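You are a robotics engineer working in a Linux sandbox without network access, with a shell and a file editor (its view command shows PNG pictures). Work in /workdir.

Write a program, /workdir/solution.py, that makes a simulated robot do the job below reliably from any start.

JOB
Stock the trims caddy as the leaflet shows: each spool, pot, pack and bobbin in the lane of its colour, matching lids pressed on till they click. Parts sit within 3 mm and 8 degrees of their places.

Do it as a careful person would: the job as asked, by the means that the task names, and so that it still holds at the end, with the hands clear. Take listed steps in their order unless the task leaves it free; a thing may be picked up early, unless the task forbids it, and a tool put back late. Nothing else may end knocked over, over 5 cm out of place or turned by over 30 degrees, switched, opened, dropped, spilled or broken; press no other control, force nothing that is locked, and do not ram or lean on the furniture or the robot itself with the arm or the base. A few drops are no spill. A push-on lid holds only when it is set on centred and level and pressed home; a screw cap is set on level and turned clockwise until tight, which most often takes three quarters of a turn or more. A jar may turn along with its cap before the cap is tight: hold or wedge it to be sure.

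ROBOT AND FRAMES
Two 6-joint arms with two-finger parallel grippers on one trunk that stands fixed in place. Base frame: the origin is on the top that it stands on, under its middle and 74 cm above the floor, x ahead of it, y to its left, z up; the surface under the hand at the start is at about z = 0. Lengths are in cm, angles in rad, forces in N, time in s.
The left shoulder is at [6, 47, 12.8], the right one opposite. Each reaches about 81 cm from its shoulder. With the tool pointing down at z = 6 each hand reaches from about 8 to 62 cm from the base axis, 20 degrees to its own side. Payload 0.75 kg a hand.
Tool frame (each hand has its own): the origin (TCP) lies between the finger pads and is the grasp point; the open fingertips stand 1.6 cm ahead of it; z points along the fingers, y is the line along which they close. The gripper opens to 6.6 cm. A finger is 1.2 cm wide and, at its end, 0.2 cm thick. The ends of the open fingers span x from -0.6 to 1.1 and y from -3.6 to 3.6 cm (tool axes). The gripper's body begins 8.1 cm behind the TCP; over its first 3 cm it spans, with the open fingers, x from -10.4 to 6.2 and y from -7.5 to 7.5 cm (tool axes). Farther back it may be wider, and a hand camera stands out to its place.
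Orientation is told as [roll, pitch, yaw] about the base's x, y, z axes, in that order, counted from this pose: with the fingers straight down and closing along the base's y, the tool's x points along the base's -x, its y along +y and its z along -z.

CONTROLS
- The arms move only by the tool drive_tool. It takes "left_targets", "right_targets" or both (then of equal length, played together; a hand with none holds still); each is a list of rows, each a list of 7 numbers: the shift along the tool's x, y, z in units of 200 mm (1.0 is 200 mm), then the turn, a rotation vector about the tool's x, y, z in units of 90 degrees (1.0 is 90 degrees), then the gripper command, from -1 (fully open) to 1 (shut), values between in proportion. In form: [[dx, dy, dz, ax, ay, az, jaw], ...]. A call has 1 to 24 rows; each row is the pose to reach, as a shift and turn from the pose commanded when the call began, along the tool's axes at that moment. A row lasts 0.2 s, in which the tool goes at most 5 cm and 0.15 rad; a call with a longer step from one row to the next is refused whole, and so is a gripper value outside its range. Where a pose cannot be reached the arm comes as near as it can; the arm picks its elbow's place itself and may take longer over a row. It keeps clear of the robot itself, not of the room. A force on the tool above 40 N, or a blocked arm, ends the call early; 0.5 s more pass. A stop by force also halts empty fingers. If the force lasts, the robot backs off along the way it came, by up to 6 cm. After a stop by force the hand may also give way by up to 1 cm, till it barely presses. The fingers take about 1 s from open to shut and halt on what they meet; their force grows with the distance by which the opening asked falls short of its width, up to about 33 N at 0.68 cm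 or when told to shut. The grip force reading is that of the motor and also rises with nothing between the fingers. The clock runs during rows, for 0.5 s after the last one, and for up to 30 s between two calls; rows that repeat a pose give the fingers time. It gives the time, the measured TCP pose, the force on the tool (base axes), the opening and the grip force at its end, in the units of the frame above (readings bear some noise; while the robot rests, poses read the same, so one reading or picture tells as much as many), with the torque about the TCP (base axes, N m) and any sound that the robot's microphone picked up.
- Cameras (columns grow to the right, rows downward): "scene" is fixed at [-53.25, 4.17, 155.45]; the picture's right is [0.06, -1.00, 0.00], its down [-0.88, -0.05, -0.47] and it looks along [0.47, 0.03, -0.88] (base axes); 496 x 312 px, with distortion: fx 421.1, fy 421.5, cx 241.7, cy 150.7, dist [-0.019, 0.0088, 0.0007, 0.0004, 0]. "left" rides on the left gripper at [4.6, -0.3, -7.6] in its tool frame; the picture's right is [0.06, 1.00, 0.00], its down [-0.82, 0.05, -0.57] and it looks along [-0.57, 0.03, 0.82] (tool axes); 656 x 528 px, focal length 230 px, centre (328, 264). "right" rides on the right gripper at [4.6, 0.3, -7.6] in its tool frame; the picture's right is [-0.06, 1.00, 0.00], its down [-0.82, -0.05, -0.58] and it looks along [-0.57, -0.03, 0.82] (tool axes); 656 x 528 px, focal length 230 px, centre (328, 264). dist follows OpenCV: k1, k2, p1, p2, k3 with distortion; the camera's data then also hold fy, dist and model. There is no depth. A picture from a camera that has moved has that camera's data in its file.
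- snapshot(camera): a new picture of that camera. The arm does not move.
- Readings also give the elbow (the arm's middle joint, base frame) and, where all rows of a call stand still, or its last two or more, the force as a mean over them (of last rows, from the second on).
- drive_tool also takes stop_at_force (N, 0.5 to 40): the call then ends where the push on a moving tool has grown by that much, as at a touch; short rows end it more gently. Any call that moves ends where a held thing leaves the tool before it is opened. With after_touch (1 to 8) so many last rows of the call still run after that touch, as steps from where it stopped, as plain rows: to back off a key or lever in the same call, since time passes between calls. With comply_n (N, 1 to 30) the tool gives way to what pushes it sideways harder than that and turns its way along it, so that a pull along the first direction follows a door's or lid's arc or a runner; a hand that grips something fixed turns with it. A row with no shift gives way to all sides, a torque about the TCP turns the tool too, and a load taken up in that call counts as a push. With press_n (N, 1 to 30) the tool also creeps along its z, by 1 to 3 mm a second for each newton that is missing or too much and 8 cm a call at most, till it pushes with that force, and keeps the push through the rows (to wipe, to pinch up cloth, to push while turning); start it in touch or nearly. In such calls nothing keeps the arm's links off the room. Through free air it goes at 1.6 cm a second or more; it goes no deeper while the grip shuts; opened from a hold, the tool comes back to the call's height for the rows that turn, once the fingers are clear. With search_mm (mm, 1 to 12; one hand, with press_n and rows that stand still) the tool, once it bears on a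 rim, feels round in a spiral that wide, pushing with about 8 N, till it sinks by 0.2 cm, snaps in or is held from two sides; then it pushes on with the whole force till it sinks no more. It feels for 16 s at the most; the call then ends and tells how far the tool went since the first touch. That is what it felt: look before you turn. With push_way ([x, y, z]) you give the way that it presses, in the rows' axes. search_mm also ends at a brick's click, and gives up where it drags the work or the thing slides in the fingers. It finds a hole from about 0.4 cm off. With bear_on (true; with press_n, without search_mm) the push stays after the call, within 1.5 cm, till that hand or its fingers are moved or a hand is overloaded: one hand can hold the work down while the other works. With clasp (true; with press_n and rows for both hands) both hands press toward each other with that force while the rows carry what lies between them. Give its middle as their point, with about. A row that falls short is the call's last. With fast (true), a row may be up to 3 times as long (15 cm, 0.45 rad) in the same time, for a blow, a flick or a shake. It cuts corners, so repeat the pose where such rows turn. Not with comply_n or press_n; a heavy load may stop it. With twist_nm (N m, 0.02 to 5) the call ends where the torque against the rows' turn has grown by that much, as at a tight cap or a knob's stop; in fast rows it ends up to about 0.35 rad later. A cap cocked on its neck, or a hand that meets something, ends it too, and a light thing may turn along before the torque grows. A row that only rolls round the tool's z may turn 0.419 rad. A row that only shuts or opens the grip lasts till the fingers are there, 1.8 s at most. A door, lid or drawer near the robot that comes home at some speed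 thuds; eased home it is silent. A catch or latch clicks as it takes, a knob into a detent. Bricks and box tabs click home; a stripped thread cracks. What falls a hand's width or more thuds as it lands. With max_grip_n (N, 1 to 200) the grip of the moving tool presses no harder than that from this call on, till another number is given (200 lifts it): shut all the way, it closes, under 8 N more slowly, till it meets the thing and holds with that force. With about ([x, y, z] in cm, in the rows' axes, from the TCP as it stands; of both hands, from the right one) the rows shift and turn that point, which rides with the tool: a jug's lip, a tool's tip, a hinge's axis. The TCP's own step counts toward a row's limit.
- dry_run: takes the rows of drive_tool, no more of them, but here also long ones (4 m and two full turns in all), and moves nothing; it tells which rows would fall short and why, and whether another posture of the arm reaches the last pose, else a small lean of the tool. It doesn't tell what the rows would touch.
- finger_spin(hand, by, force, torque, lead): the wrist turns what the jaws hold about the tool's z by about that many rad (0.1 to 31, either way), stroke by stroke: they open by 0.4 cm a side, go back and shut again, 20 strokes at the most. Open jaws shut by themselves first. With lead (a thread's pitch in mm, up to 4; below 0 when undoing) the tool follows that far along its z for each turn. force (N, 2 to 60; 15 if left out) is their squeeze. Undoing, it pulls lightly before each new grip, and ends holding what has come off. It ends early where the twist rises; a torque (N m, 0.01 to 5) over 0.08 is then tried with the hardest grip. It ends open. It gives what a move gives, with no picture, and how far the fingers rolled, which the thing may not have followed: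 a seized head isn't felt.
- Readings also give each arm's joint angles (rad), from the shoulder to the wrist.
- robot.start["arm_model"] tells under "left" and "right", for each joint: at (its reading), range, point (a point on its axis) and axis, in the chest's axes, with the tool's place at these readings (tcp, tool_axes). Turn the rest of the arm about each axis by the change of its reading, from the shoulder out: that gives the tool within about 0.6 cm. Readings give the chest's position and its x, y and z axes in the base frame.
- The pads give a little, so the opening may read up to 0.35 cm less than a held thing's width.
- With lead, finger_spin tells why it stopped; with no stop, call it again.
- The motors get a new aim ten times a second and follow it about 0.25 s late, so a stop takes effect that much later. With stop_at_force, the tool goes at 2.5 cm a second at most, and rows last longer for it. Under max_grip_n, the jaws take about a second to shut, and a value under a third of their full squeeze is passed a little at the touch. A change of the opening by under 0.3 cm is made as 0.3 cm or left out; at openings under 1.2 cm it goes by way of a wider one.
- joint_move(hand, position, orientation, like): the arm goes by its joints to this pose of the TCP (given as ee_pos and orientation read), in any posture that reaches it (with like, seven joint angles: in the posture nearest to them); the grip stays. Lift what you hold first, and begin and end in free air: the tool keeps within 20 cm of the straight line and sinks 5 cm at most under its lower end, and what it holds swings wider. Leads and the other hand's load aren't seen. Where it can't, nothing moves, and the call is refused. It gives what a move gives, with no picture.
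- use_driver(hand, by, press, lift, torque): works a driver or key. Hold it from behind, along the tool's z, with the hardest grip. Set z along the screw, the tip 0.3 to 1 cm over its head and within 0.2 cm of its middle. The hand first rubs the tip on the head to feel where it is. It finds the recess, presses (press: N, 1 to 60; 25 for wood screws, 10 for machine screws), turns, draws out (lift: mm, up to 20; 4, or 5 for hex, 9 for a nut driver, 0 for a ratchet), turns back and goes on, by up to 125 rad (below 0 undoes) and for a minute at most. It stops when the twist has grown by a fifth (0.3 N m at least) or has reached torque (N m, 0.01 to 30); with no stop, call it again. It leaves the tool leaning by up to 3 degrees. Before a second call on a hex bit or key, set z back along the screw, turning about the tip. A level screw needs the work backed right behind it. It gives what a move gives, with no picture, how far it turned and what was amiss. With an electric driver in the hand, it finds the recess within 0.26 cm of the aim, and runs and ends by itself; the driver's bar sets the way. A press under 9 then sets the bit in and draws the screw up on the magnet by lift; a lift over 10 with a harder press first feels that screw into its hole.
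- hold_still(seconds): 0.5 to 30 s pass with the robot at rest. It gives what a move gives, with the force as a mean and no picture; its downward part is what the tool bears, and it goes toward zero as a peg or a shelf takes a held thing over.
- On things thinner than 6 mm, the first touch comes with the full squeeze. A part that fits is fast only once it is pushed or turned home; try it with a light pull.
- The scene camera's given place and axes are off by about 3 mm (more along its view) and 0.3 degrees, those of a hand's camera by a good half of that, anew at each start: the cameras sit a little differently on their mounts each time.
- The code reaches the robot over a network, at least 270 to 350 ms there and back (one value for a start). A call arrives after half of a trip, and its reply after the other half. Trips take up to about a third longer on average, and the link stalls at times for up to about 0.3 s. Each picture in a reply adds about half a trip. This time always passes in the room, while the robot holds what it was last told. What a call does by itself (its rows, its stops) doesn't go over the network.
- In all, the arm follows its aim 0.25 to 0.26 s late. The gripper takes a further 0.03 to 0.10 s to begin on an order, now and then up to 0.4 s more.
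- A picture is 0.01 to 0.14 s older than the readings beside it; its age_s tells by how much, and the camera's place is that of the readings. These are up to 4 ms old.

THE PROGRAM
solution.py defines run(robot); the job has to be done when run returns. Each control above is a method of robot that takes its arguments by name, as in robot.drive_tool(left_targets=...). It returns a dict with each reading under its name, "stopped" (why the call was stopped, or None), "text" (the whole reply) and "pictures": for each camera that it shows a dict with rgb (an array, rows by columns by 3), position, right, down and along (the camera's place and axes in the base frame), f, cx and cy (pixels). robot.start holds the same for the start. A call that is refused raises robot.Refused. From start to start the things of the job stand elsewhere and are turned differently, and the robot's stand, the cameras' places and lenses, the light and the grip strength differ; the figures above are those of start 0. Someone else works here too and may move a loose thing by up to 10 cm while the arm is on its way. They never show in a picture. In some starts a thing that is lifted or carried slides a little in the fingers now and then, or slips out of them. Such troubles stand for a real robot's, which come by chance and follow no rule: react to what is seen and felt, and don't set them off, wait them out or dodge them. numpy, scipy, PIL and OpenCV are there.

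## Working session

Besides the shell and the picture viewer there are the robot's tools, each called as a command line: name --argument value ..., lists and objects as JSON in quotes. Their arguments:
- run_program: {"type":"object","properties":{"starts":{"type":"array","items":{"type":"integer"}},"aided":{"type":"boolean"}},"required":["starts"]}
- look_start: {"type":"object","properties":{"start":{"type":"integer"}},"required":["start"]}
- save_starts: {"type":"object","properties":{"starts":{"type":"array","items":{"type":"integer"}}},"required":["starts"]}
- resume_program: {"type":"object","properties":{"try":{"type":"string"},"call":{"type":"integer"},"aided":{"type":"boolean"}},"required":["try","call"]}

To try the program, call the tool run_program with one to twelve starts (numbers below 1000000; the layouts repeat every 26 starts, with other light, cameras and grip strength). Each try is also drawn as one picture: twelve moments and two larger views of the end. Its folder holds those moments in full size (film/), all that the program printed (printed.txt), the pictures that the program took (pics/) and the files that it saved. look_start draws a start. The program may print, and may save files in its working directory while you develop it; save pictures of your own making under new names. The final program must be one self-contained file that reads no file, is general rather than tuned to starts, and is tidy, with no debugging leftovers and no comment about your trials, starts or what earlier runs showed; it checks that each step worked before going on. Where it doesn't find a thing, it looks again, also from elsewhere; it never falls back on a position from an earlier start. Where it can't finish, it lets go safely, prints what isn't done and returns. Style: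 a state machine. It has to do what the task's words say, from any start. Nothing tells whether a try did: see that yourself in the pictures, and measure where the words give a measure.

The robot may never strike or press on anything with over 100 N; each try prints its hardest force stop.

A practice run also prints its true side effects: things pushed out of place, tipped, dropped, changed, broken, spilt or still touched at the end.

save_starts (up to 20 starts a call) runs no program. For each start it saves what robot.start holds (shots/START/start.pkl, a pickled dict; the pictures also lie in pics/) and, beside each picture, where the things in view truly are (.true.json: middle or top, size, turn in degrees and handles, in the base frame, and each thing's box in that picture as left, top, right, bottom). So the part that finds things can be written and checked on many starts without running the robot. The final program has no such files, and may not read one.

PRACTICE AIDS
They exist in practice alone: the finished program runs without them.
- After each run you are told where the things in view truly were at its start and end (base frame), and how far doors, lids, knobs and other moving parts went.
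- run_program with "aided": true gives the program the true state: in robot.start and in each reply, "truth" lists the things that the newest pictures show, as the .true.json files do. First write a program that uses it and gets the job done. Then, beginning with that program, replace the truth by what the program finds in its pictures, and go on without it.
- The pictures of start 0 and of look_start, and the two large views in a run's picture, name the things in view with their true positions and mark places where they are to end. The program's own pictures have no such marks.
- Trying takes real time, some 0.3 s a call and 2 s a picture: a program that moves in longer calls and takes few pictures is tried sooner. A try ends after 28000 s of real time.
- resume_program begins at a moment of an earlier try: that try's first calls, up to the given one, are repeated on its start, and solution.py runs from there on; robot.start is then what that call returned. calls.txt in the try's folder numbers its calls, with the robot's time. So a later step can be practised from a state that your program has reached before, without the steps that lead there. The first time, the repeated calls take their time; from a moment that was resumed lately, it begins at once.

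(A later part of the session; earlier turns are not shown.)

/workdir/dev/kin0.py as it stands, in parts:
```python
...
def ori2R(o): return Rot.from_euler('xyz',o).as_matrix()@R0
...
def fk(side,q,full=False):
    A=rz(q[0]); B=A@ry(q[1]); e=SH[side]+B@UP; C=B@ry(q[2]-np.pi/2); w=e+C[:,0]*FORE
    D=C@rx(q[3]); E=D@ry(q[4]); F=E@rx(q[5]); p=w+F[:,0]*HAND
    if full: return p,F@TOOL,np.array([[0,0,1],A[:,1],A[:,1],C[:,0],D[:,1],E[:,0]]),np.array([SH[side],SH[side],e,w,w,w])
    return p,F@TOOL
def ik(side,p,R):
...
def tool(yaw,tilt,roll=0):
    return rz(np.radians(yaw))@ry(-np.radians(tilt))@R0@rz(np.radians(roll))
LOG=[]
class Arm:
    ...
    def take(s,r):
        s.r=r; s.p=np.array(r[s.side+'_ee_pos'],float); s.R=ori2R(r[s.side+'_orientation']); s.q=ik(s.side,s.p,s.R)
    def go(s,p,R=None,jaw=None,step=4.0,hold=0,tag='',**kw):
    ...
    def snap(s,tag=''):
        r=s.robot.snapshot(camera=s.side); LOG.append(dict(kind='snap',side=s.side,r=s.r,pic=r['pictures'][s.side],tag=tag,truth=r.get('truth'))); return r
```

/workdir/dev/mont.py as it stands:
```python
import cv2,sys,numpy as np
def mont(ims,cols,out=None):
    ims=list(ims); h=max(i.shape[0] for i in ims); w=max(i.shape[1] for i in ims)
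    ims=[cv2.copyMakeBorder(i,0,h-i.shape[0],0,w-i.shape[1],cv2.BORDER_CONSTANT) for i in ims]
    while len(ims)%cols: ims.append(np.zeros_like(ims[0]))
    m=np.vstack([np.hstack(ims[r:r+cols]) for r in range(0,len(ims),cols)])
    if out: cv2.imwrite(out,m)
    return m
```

```bash
cd /workdir; cat dev/kin0.py > solution.py; cat >> solution.py <<'E'
def both(robot,A,paths,tag,**kw):
    args={}
    for s,a in A.items():
        rows=[]
        for q in paths[s]:
            p,R=fk(s,q); rows.append(list(a.Rc.T@(p-a.pc)/20)+list(Rot.from_matrix(a.Rc.T@R).as_rotvec()/(np.pi/2))+[-1])
        args[s+'_targets']=rows; a.pc,a.Rc=p,R
    r=robot.drive_tool(**args,**kw)
    for s,a in A.items():
        a.take(r); LOG.append(dict(side=s,tag=tag,qc=paths[s][-1],q=a.q,F=r[s+'_wrist_force'],t=r['t']))
def run(robot):
    A={s:Arm(robot,s) for s in('left','right')}
    A['left'].go([35,14,14],tool(-45,15)); A['right'].go([35,-22,14],tool(40,0))
    q0={s:ik(s,a.pc,a.Rc) for s,a in A.items()}
    sg=np.array([1,1,-1,1,1,1])
    for k in list(range(0,30))+list(range(30,-20,-1)):
        both(robot,A,{s:[q0[s]+sg*k*.001] for s in A},'ramp')
    for k in range(5): both(robot,A,{s:[q0[s]+sg*-19*.001] for s in A},'still')
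    for k in range(3):
        r=robot.hold_still(seconds=2)
        for s,a in A.items(): a.take(r); LOG.append(dict(side=s,tag='hold',qc=q0[s]+sg*-19*.001,q=a.q,F=r[s+'_wrist_force'],t=r['t']))
    band=np.array([5,16,13,8,8,6])*.001
    rng=np.random.default_rng(0)
    for k in range(16):
        d=rng.normal(size=6)*.01
        if k<8: w=[(-1)**i*1.3*(1-i/16) for i in range(16)]
        else: w=[(-1)**(i//2)*1.3*(1-(i//2)/11) for i in range(22)]
        both(robot,A,{s:[q0[s]+d+band*sg*x for x in w+[0]] for s in A},'dith')
    for k in range(16):
        d=(k%8+1 if k<8 else 15-k)*.01
        both(robot,A,{s:[q0[s]+sg*(d+(1 if k<8 else -1)*.01*(x/10-1)) for x in range(1,11)] for s in A},'slow')
    pickle.dump(LOG,open('log.pkl','wb'))
E
```

```text
(no output)
```

run_program --starts '[2,30]' --aided true

```text
start 2: the program ran to its end; ended at 222 s after 122 calls; force stops 0; side effects: none; picture: runs/008_start2/film.png
truly, at the start (base frame, cm): trims caddy middle [27.4, 1.6, 2.9], turned -80.0 degrees; black trims spool middle [43.2, 32.5, 3.7], turned -158.0 degrees; black ring pot middle [47.7, -34.2, 2.5], turned -56.0 degrees; black hook tape pack middle [37.3, 35.8, 2.9], turned -72.0 degrees; black plastic bobbin middle [13.8, -27.6, 0.5], turned 54.0 degrees; pink trims spool middle [38.7, 19.7, 3.7], turned -78.0 degrees; pink ring pot middle [44.0, -20.8, 2.5], turned 90.0 degrees; pink hook tape pack middle [24.3, 26.6, 2.9], turned 67.0 degrees; pink plastic bobbin middle [27.3, -17.7, 1.3], turned -133.0 degrees; white trims spool middle [47.8, 22.7, 3.7], turned 35.0 degrees; white ring pot middle [29.7, -23.1, 2.5], turned 9.0 degrees; white hook tape pack middle [27.6, 37.8, 2.9], turned -121.0 degrees; black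 pot lid middle [35.5, -28.0, 1.3], turned 90.0 degrees; pink pot lid middle [32.0, -35.2, 1.3], turned -162.0 degrees; white pot lid middle [38.1, -17.5, 1.3], turned -79.0 degrees; pot board middle [35.5, -28.0, 0.4], turned -90.0 degrees
truly, at the end (base frame, cm): trims caddy middle [27.4, 1.6, 2.9], turned -80.0 degrees; black trims spool middle [43.2, 32.5, 3.7], turned -158.0 degrees; black ring pot middle [47.7, -34.2, 2.5], turned -56.0 degrees; black hook tape pack middle [37.3, 35.8, 2.9], turned -72.0 degrees; black plastic bobbin middle [13.8, -27.6, 0.5], turned 54.0 degrees; pink trims spool middle [38.7, 19.7, 3.7], turned -78.0 degrees; pink ring pot middle [44.0, -20.8, 2.5], turned 90.0 degrees; pink hook tape pack middle [24.3, 26.6, 2.9], turned 67.0 degrees; pink plastic bobbin middle [27.3, -17.7, 1.3], turned -133.0 degrees; white trims spool middle [47.8, 22.7, 3.7], turned 35.0 degrees; white ring pot middle [29.7, -23.1, 2.5], turned 9.0 degrees; white hook tape pack middle [27.6, 37.8, 2.9], turned -121.0 degrees; black pot lid middle [35.5, -28.0, 1.3], turned 90.0 degrees; pink pot lid middle [32.0, -35.2, 1.3], turned -162.0 degrees; white pot lid middle [38.1, -17.5, 1.3], turned -79.0 degrees; pot board middle [35.5, -28.0, 0.4], turned -90.0 degrees

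start 30: the program ran to its end; ended at 222 s after 122 calls; force stops 0; side effects: none; picture: runs/008_start30/film.png
truly, at the start (base frame, cm): trims caddy middle [31.8, -0.8, 2.9], turned -92.0 degrees; black trims spool middle [33.5, 18.9, 3.7], turned -125.0 degrees; black ring pot middle [50.4, -44.4, 2.1], turned -11.0 degrees; black hook tape pack middle [48.6, 11.8, 2.6], turned -66.0 degrees; black plastic bobbin middle [22.2, -39.7, 1.3], turned 9.0 degrees; pink trims spool middle [47.4, 31.2, 3.7], turned -98.0 degrees; pink ring pot middle [44.5, -19.2, 1.7], turned 114.0 degrees; pink hook tape pack middle [25.8, 22.1, 2.9], turned 106.0 degrees; pink plastic bobbin middle [26.7, -22.5, 1.3], turned 167.0 degrees; white trims spool middle [53.3, 20.7, 1.7], turned 84.0 degrees; white ring pot middle [50.4, -33.9, 2.1], turned 112.0 degrees; white hook tape pack middle [32.7, 34.3, 2.9], turned -111.0 degrees; white plastic bobbin middle [30.0, -34.1, 1.3], turned 135.0 degrees; black pot lid middle [36.5, -35.6, 1.3], turned -149.0 degrees; pink pot lid middle [37.1, -43.9, 1.3], turned -105.0 degrees; white pot lid middle [32.0, -23.5, 1.3], turned 171.0 degrees
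truly, at the end (base frame, cm): trims caddy middle [31.8, -0.8, 2.9], turned -92.0 degrees; black trims spool middle [33.5, 18.9, 3.7], turned -125.0 degrees; black ring pot middle [50.4, -44.4, 2.1], turned -11.0 degrees; black hook tape pack middle [48.6, 11.8, 2.6], turned -66.0 degrees; black plastic bobbin middle [22.2, -39.7, 1.3], turned 9.0 degrees; pink trims spool middle [47.4, 31.2, 3.7], turned -98.0 degrees; pink ring pot middle [44.5, -19.2, 1.7], turned 114.0 degrees; pink hook tape pack middle [25.8, 22.1, 2.9], turned 106.0 degrees; pink plastic bobbin middle [26.7, -22.5, 1.3], turned 167.0 degrees; white trims spool middle [53.3, 20.7, 1.7], turned 84.0 degrees; white ring pot middle [50.4, -33.9, 2.1], turned 112.0 degrees; white hook tape pack middle [32.7, 34.3, 2.9], turned -111.0 degrees; white plastic bobbin middle [30.0, -34.1, 1.3], turned 135.0 degrees; black pot lid middle [36.5, -35.6, 1.3], turned -149.0 degrees; pink pot lid middle [37.1, -43.9, 1.3], turned -105.0 degrees; white pot lid middle [32.0, -23.5, 1.3], turned 171.0 degrees
```

```bash
cd /workdir; cat > dev/plot.py <<'E'
import cv2,numpy as np
COL=[(200,0,0),(0,0,220),(0,150,0),(0,160,220),(180,0,180),(0,0,0)]
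def plot(series,w=600,h=200,title='',ylim=None):
    im=np.full((h,w,3),255,np.uint8); allv=np.concatenate([np.ravel(s) for s in series]); lo,hi=ylim or (allv.min(),allv.max())
    Y=lambda v:int(h-5-(v-lo)/(hi-lo+1e-9)*(h-10))
    cv2.line(im,(0,Y(0)),(w,Y(0)),(200,200,200))
    for s,c in zip(series,COL):
        pts=np.array([[int(30+i*(w-35)/max(1,len(s)-1)),Y(v)] for i,v in enumerate(s)]); cv2.polylines(im,[pts],False,c,1,cv2.LINE_AA)
        for p in pts: cv2.circle(im,tuple(p.tolist()),1,c,-1)
    cv2.putText(im,f'{hi:.1f} {title}',(2,12),0,.45,(0,0,0)); cv2.putText(im,f'{lo:.1f}',(2,h-3),0,.45,(0,0,0)); cv2.rectangle(im,(0,0),(w-1,h-1),(150,150,150))
    return im
E
python3 - <<'E'
import sys; sys.path.insert(0,'dev')
from kin0 import *; from plot import *; from mont import mont
import glob
ims=[]
for j in range(6):
  for f in sorted(glob.glob('runs/008_*/log.pkl')):
    L=pickle.load(open(f,'rb'))
    ims.append(plot([[1000*(e['q']-e['qc'])[j] for e in L if e['side']==s and 'qc' in e] for s in('left','right')],800,170,f'{f} j{j}'))
mont(ims,2,'v/a.png')
E
```

```text
(no output)
```

View /workdir/v/a.png

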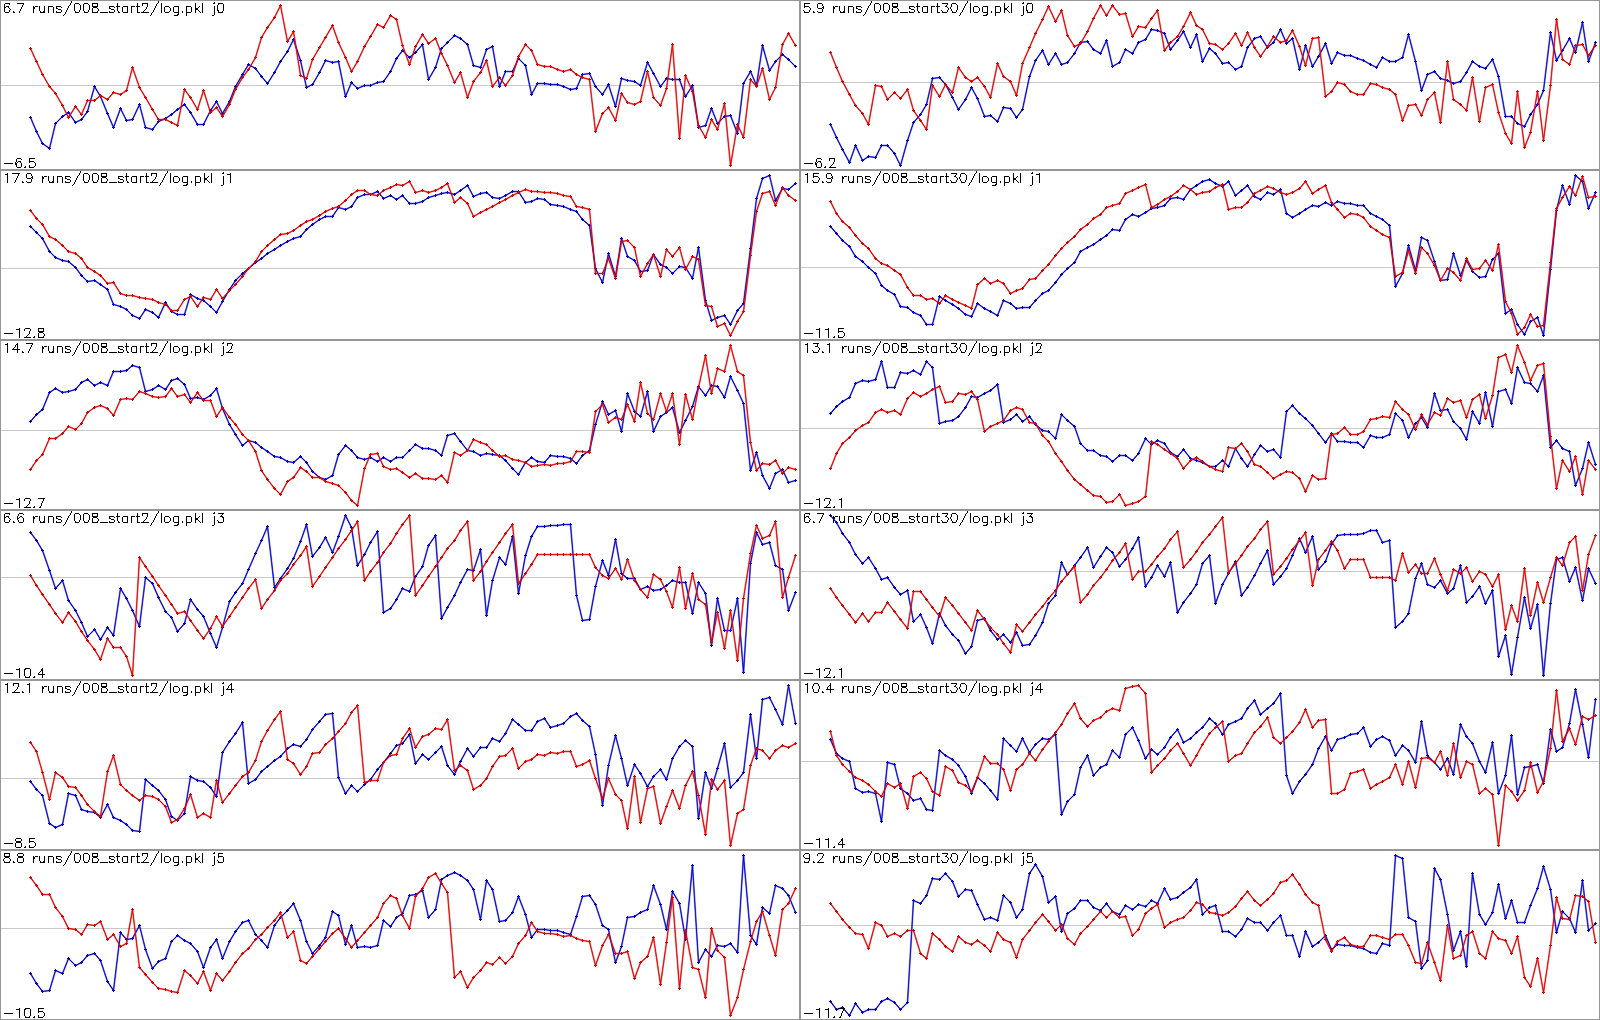

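```bash
cd /workdir; python3 - <<'E'
import sys; sys.path.insert(0,'dev')
from kin0 import *; from plot import *; from mont import mont
import glob
np.set_printoptions(suppress=True,linewidth=170,formatter={'float':lambda x:f'{x:6.2f}'})
ims=[]
for f in sorted(glob.glob('runs/008_*/log.pkl')):
    L=pickle.load(open(f,'rb'))
    for s in('left','right'):
        E=[e for e in L if e['side']==s and 'qc' in e]
        d=np.array([10*(fk(s,e['q'])[0]-fk(s,e['qc'])[0]) for e in E])
        ims.append(plot(list(d.T),800,300,f+s))
        print(s,'dither1',d[88:96].mean(0),d[88:96].std(0),'dither2',d[96:104].mean(0),d[96:104].std(0),'slow',d[106:112].std(0),d[114:].std(0))
    print(np.array([e['F'] for e in E[78:90]]).T)
    print(np.array([1000*(e['q']-e['qc']) for e in E[78:89]]))
mont(ims,2,'v/a.png')
E
```

```text
left dither1 [ -0.69   0.86  -1.49] [  0.35   0.37   1.02] dither2 [ -0.76   0.88  -1.05] [  0.55   0.47   0.47] slow [  0.31   0.28   0.21] [  0.38   0.59   0.58]
right dither1 [  0.09  -0.83  -1.51] [  0.23   0.49   1.05] dither2 [ -0.20  -0.57  -1.61] [  0.99   0.32   0.55] slow [  0.52   0.39   0.24] [  0.36   0.30   0.37]
[[  3.70   3.50   2.50   2.90   2.30   2.70   2.20   1.50   1.50   2.00  -2.00  -1.90]
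 [  3.40   3.20   3.30   2.00   2.90   2.10   2.80   2.40   2.70   1.10  -1.40  -0.90]
 [  0.50  -0.70  -0.60  -0.60  -0.70   0.40  -0.50  -1.40   0.50   0.10  -1.20  -1.60]]
[[  2.91  14.64  -6.18   1.40   2.44   0.68]
 [  1.79  14.75  -6.01   2.41   3.12  -0.43]
 [  1.59  14.55  -5.74   2.41   3.06  -0.63]
 [  1.59  14.46  -5.97   2.41   3.37  -0.64]
 [  1.39  14.26  -5.70   2.42   3.31  -0.84]
 [  1.18  13.97  -5.67   2.42   3.56  -1.05]
 [  1.35  13.72  -5.35   2.42   3.48  -0.88]
 [  0.93  11.89  -3.61   2.43   1.57  -1.27]
 [  0.73  11.60  -3.58   2.44   1.83  -1.47]
 [  0.53  11.22  -3.77   2.44   2.39  -1.69]
 [ -3.76  -1.00   3.25   1.05   0.00  -4.55]]
left dither1 [ -0.35   0.55  -1.06] [  0.59   0.33   1.28] dither2 [ -0.44   0.49  -0.45] [  0.34   0.44   0.65] slow [  0.46   0.31   0.48] [  0.28   0.28   0.53]
right dither1 [  0.08  -0.75  -0.77] [  0.42   0.48   0.81] dither2 [ -0.30  -0.80  -1.07] [  0.49   0.42   0.31] slow [  0.58   0.52   0.23] [  0.55   0.31   0.24]
[[  4.90   3.40   2.30   2.60   2.20   2.60   1.40   2.10   2.40   1.10   1.80  -0.30]
 [  3.60   2.30   2.20   2.30   1.90   1.80   2.20   1.90   1.50   1.80   2.20   0.20]
 [  0.10   0.10  -0.10  -0.50  -0.50  -1.10  -0.80  -0.70   0.00  -0.60   0.40   0.40]]
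[[ -0.63  11.29  -1.06   3.54  -4.37  -3.35]
 [  0.06  10.06  -0.82   2.48  -4.40  -2.06]
 [ -0.10   8.58   0.12   0.40  -3.87  -1.63]
 [ -0.65   9.39  -0.98   1.43  -1.59  -2.52]
 [ -0.85   9.10  -0.95   1.44  -1.34  -2.73]
 [ -0.89   8.57  -0.59   1.44  -1.16  -2.76]
 [ -0.05   7.10   1.37  -0.65  -3.66  -1.29]
 [ -0.09   6.48   1.49  -0.64  -3.16  -1.33]
 [ -0.32   5.66   1.88  -0.64  -2.73  -1.58]
 [ -0.53   5.28   1.68  -0.63  -2.16  -1.80]
 [ -0.89  -1.51   4.26  -1.02  -0.48  -1.13]]
```

View /workdir/v/a.png

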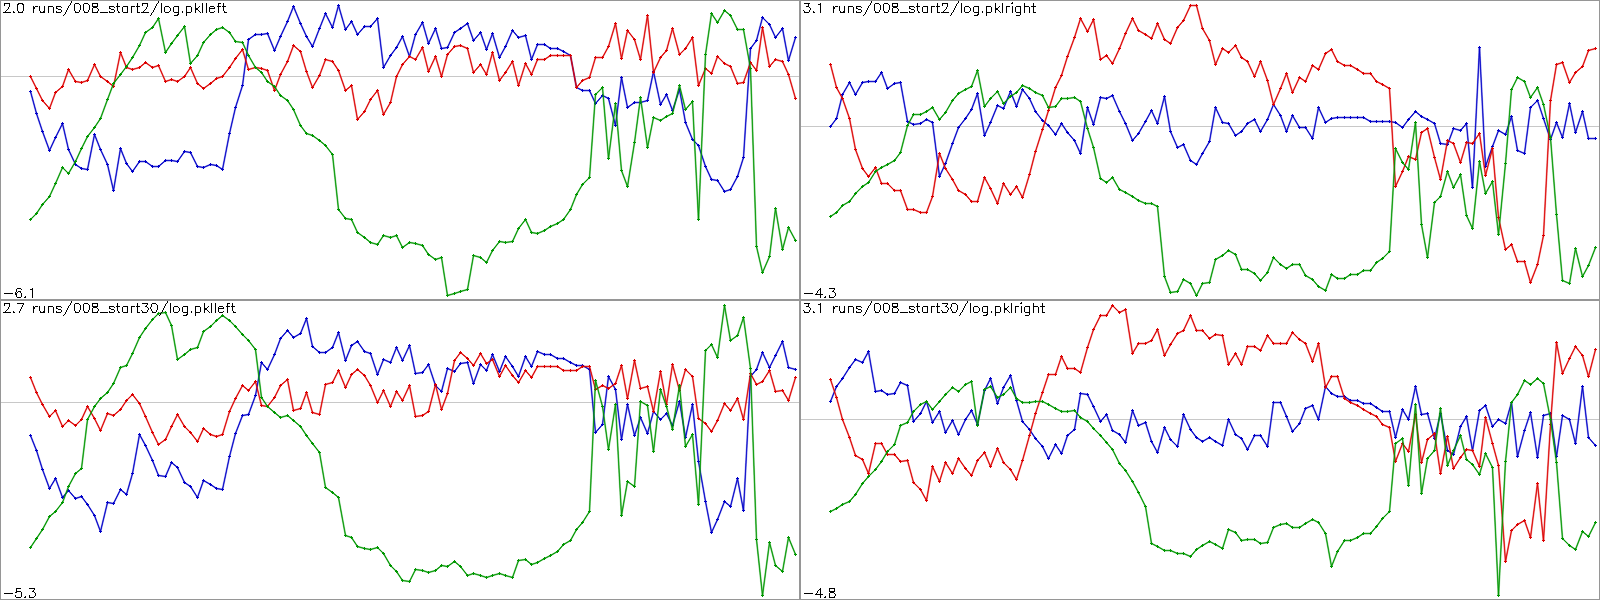

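```bash
cd /workdir; cat dev/kin0.py > solution.py; cat >> solution.py <<'E'
def run(robot):
    L=Arm(robot,'left'); R=Arm(robot,'right')
    R.go([14,-22,12],tool(80,0))
    R.go([12,-25,9],tool(100,-10))
    for j in(-1,-.6,-.3,0,.3,.6,1,-1):
        r=R.go(R.pc,jaw=j,hold=5); R.snap('gap'); print(j,r['right_finger_gap'],r['right_gripper_force'])
    R.go([22,-12,20],tool(0,0))
    L.go([25,25,22],tool(-45,40))
    L.go([22,5,22],tool(-90,70))
    L.go([22,-5,21],tool(-90,75)); L.snap('side')
    R.go([22,-14,20],tool(90,0),jaw=0,hold=3); L.snap('front')
    pickle.dump(LOG,open('log.pkl','wb'))
E
```

```text
(no output)
```

run_program --starts '[20]' --aided true

```text
start 20: the program ran to its end; ended at 42 s after 25 calls; force stops 0; side effects: none; picture: runs/009_start20/film.png
truly, at the start (base frame, cm): trims caddy middle [33.5, -0.3, 2.9], turned -87.0 degrees; black trims spool middle [33.0, 16.4, 3.7], turned 176.0 degrees; black ring pot middle [44.4, -33.9, 2.5], turned -173.0 degrees; black hook tape pack middle [49.5, 34.8, 2.1], turned -86.0 degrees; pink trims spool middle [40.3, 33.4, 3.7], turned 46.0 degrees; pink ring pot middle [44.0, -20.8, 2.5], turned 90.0 degrees; pink hook tape pack middle [31.1, 26.9, 2.9], turned -110.0 degrees; white trims spool middle [47.4, 27.0, 3.7], turned -103.0 degrees; white ring pot middle [44.0, -28.0, 2.5], turned 90.0 degrees; white hook tape pack middle [24.5, 40.6, 0.8], turned 36.0 degrees; black pot lid middle [35.5, -28.0, 1.3], turned 90.0 degrees; pink pot lid middle [33.5, -37.3, 1.3], turned -70.0 degrees; white pot lid middle [36.6, -20.2, 1.3], turned 58.0 degrees; pot board middle [35.5, -28.0, 0.4], turned -90.0 degrees; spool board middle [35.4, 26.9, 0.4], turned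 -85.0 degrees; trims caddy leaflet middle [61.5, -0.5, 13.3], turned -90.0 degrees
truly, at the end (base frame, cm): trims caddy middle [33.5, -0.3, 2.9], turned -87.0 degrees; black trims spool middle [33.0, 16.4, 3.7], turned 176.0 degrees; black ring pot middle [44.4, -33.9, 2.5], turned -173.0 degrees; black hook tape pack middle [49.5, 34.8, 2.1], turned -86.0 degrees; black plastic bobbin middle [15.3, -29.4, 0.5], turned -78.0 degrees; pink trims spool middle [40.3, 33.4, 3.7], turned 46.0 degrees; pink ring pot middle [44.0, -20.8, 2.5], turned 90.0 degrees; pink hook tape pack middle [31.1, 26.9, 2.9], turned -110.0 degrees; pink plastic bobbin middle [24.4, -21.3, 1.3], turned -11.0 degrees; white trims spool middle [47.4, 27.0, 3.7], turned -103.0 degrees; white ring pot middle [44.0, -28.0, 2.5], turned 90.0 degrees; white hook tape pack middle [24.5, 40.6, 0.8], turned 36.0 degrees; white plastic bobbin middle [21.2, -30.8, 1.0], turned 144.0 degrees; black pot lid middle [35.5, -28.0, 1.3], turned 90.0 degrees; pink pot lid middle [33.5, -37.3, 1.3], turned -70.0 degrees; white pot lid middle [36.6, -20.2, 1.3], turned 58.0 degrees
-1 6.6 0.1
-0.6 5.3 0.0
-0.3 4.3 0.1
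0 3.3 0.1
0.3 2.3 0.1
0.6 1.3 0.1
1 0.0 25.9
-1 6.55 0.0
```

```bash
cd /workdir; python3 - <<'E'
import sys; sys.path.insert(0,'dev')
from kin0 import *; from mont import *
L=[e for e in pickle.load(open('runs/009_start20/log.pkl','rb')) if e['kind']=='snap']
g=lambda i:(255*(i[...,::-1]/255.)**0.55).astype(np.uint8)
mont([cv2.resize(g(L[i]['pic']['rgb'][170:370,180:480]),None,fx=2.2,fy=2.2,interpolation=cv2.INTER_CUBIC) for i in(0,1,2,3,4,5)],3,'v/a.png')
mont([cv2.resize(g(L[i]['pic']['rgb'][::-1,::-1][20:400,130:530]),None,fx=2,fy=2,interpolation=cv2.INTER_CUBIC) for i in(8,9)],2,'v/b.png')
E
```

```text
(no output)
```

View /workdir/v/a.png

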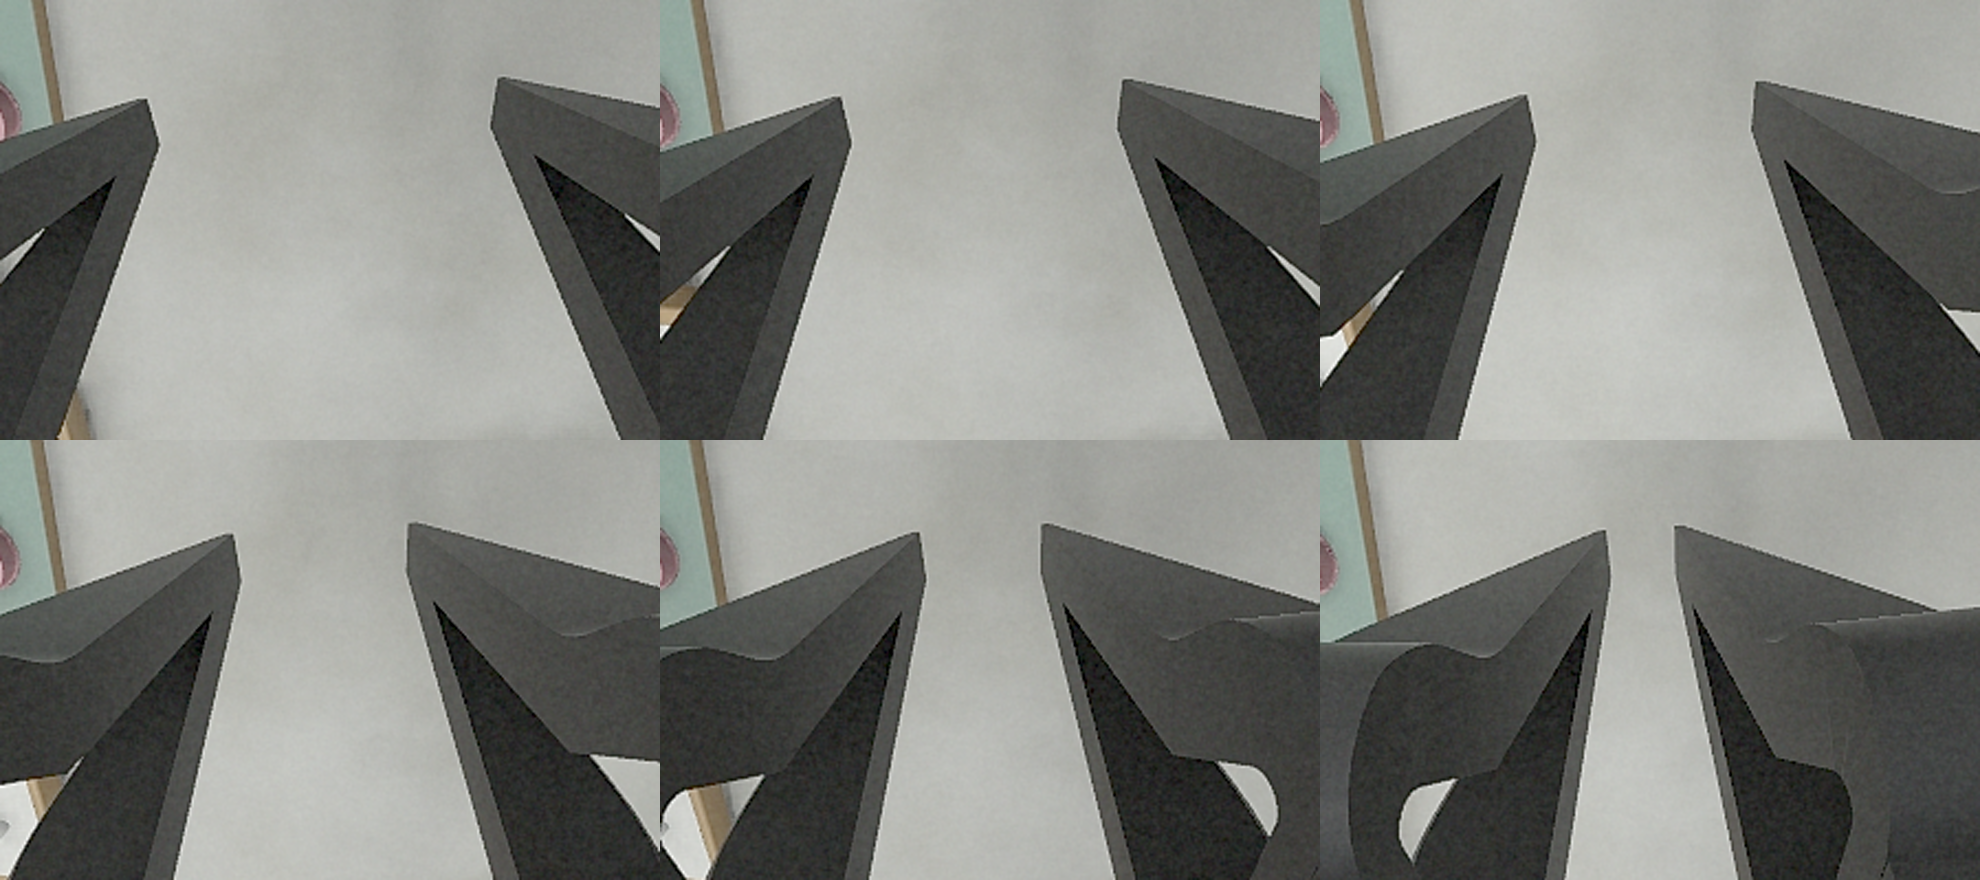

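View /workdir/v/b.png

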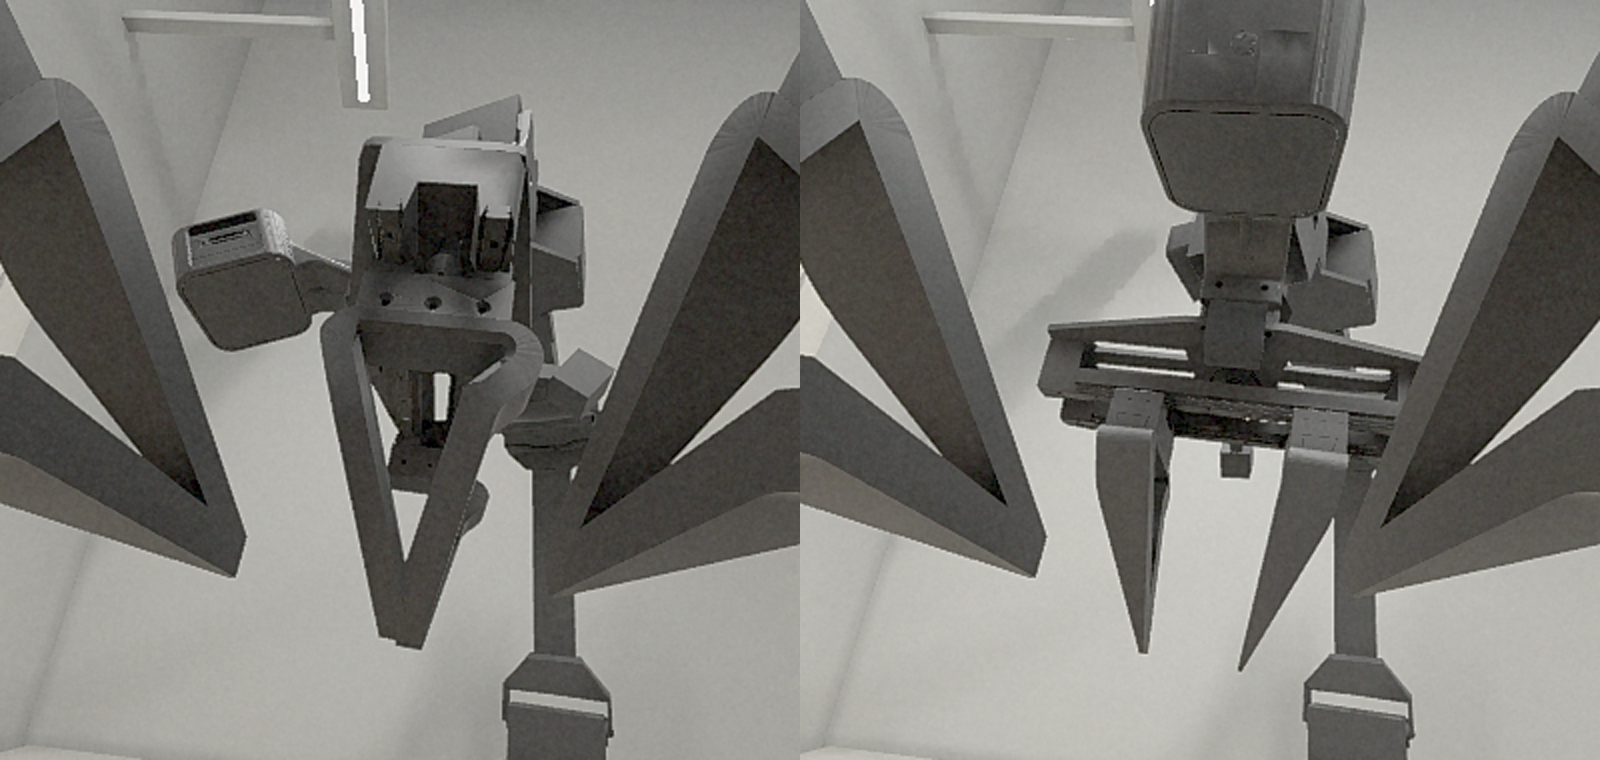

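```bash
cd /workdir; cat > dev/fing.py <<'E'
import sys; sys.path.insert(0,'dev')
from kin0 import *; from mont import *
from scipy.optimize import least_squares
from scipy.ndimage import map_coordinates
np.set_printoptions(suppress=True,linewidth=170,precision=3)
L=[e for e in pickle.load(open('runs/009_start20/log.pkl','rb')) if e['kind']=='snap']
def mount(pic,r,side):
    R=ori2R(r[side+'_orientation']); return np.array([pic['right'],pic['down'],pic['along']])@R, R.T@(pic['position']-np.array(r[side+'_ee_pos']))
M,c=mount(L[0]['pic'],L[0]['r'],'right'); print(M,c)
def pr(X,M,c):
    Y=(X-c)@M.T; return Y[...,:2]/Y[...,2:]*230.1+[327.5,263.5]
P=lambda x,y:[180+(x+.5)/2.2-.5,170+(y+.5)/2.2-.5]
def tri(obs):
    r=least_squares(lambda X:np.concatenate([pr(np.array([X[0],s*(g/2+X[1])+X[3],X[2]]),M,c)-P(*u) for g,s,u in obs]),[0,0,0,0.]); return r.x,r.fun.std()
print('A',tri([(6.6,-1,(146,98)),(6.6,1,(498,77)),(1.3,-1,(286,90)),(1.3,1,(355,85)),(3.3,-1,(233,94)),(3.3,1,(409,82))]))
print('B',tri([(6.6,-1,(159,145)),(6.6,1,(491,127)),(1.3,-1,(290,139)),(1.3,1,(355,135)),(3.3,-1,(241,141)),(3.3,1,(407,131))]))
print('V',tri([(6.6,-1,(115,176)),(6.6,1,(534,154)),(3.3,-1,(212,172)),(3.3,1,(434,161))]))
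print('knee',tri([(3.3,-1,(55,222)),(3.3,1,(572,197)),(2.3,-1,(112,220)),(2.3,1,(513,200))]))
g=lambda i:(255*(i[...,::-1]/255.)**0.55).astype(np.uint8)
mont([g(L[i]['pic']['rgb']) for i in(0,2,3,4,5,6)],3,'v/a.png')
E
python3 dev/fing.py
```

```text
[[-0.058  0.998 -0.002]
 [-0.816 -0.049 -0.576]
 [-0.575 -0.032  0.818]] [ 4.682  0.391 -7.524]
A (array([ 1.057, -0.002,  1.491,  0.111]), np.float64(0.26524784364932497))
B (array([ 0.049, -0.003,  1.477,  0.101]), np.float64(0.2453268510979305))
V (array([ 0.372,  0.209, -0.213,  0.104]), np.float64(0.24773870897282096))
knee (array([ 2.16 ,  0.58 , -3.979,  0.119]), np.float64(0.1392830616827093))
```

View /workdir/v/a.png

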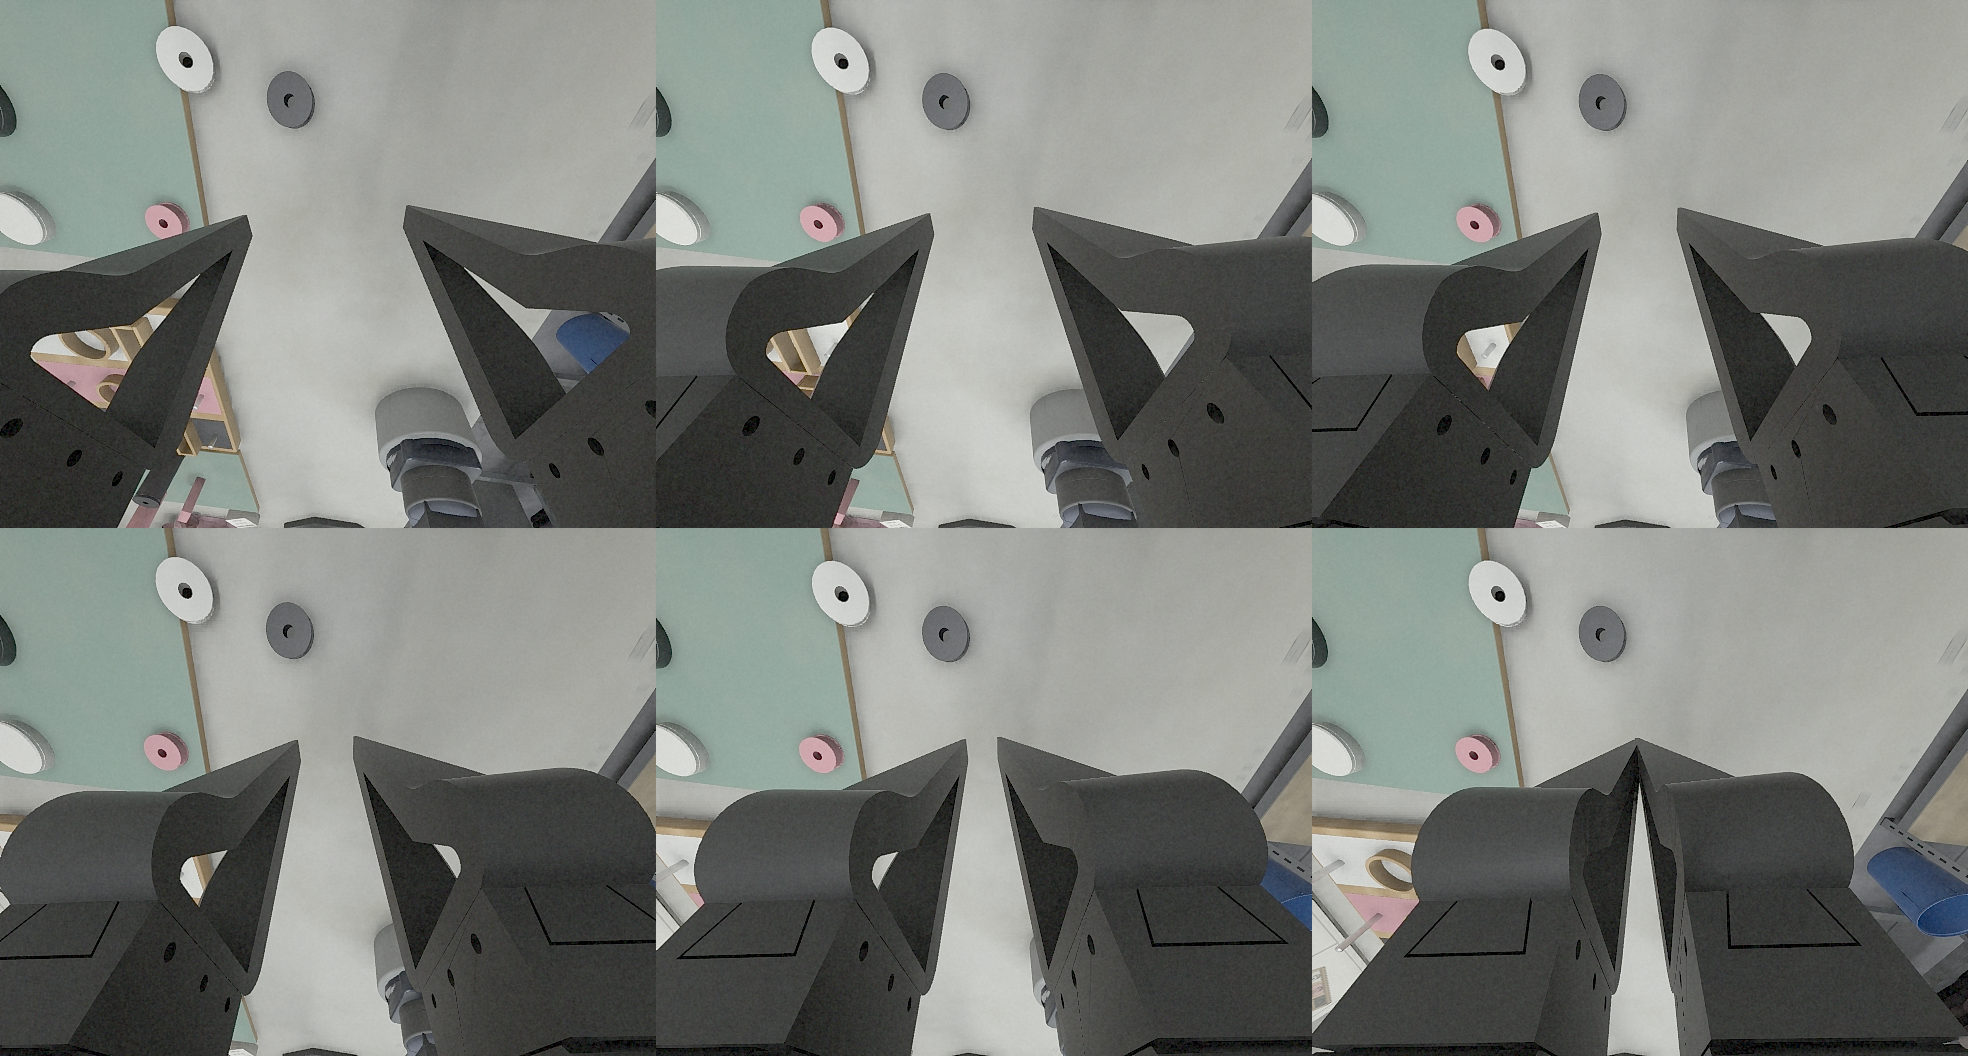

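```bash
cd /workdir; python3 - <<'E'
import sys; sys.path.insert(0,'dev')
from mont import *
import json,glob
def crop(f,x,y,w=110,z=4.4):
    im=cv2.imread(f)[::-1,::-1]; c=im[max(0,y-w//2):y+w//2,max(0,x-w//2):x+w//2]
    return cv2.resize((255*(c/255.)**0.8).astype(np.uint8),None,fx=z,fy=z,interpolation=cv2.INTER_CUBIC)
d='runs/006_start0/pics/'
mont([crop(d+'027_right.png',325,305),crop(d+'029_right.png',295,370),crop(d+'029_right.png',65,375,130,3.7),crop(d+'032_right.png',557,358,130,3.7),
crop(d+'025_right.png',582,410,130,3.7),crop(d+'036_right.png',349,317,70,6.9),crop(d+'038_left.png',328,345),crop(d+'038_left.png',60,330,120,4),
crop(d+'043_left.png',545,370,160,3),crop(d+'036_right.png',330,225,70,6.9),crop(d+'029_right.png',285,285,50,9.6),crop(d+'005_left.png',160,490,70,6.9)],4,'v/a.png')
for i in range(26):
    o={}
    for f in glob.glob(f'shots/{i}/pics/*.true.json'):
        for t in json.load(open(f))['things']:
            if 'board' in t['name'] or 'leaf' in t['name']: o[t['name']]=t
    if i in(2,19,20): print(i,o)
E
```

```text
2 {'pot board': {'name': 'pot board', 'centre': [35.5, -28.0, 0.4], 'size': [22.0, 27.0, 0.8], 'yaw': -90.0, 'tilt': 0, 'foot_top_z': [0.0, 0.8], 'box': [0, 0, 129, 247]}}
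19 {'spool board': {'name': 'spool board', 'centre': [36.3, 29.9, 0.4], 'size': [22.0, 27.0, 0.8], 'yaw': -89.0, 'tilt': 0, 'foot_top_z': [0.0, 0.8], 'box': [377, 22, 644, 271]}}
20 {'pot board': {'name': 'pot board', 'centre': [35.5, -28.0, 0.4], 'size': [22.0, 27.0, 0.8], 'yaw': -90.0, 'tilt': 0, 'foot_top_z': [0.0, 0.8], 'box': [0, 30, 104, 244]}, 'spool board': {'name': 'spool board', 'centre': [35.4, 26.9, 0.4], 'size': [22.0, 27.0, 0.8], 'yaw': -85.0, 'tilt': 0, 'foot_top_z': [0.0, 0.8], 'box': [319, 54, 523, 266]}, 'trims caddy leaflet': {'name': 'trims caddy leaflet', 'centre': [61.5, -0.5, 13.3], 'size': [42.0, 19.3, 26.5], 'yaw': -90.0, 'tilt': 0, 'foot_top_z': [0.0, 26.5], 'box': [43, 268, 338, 507]}}
```

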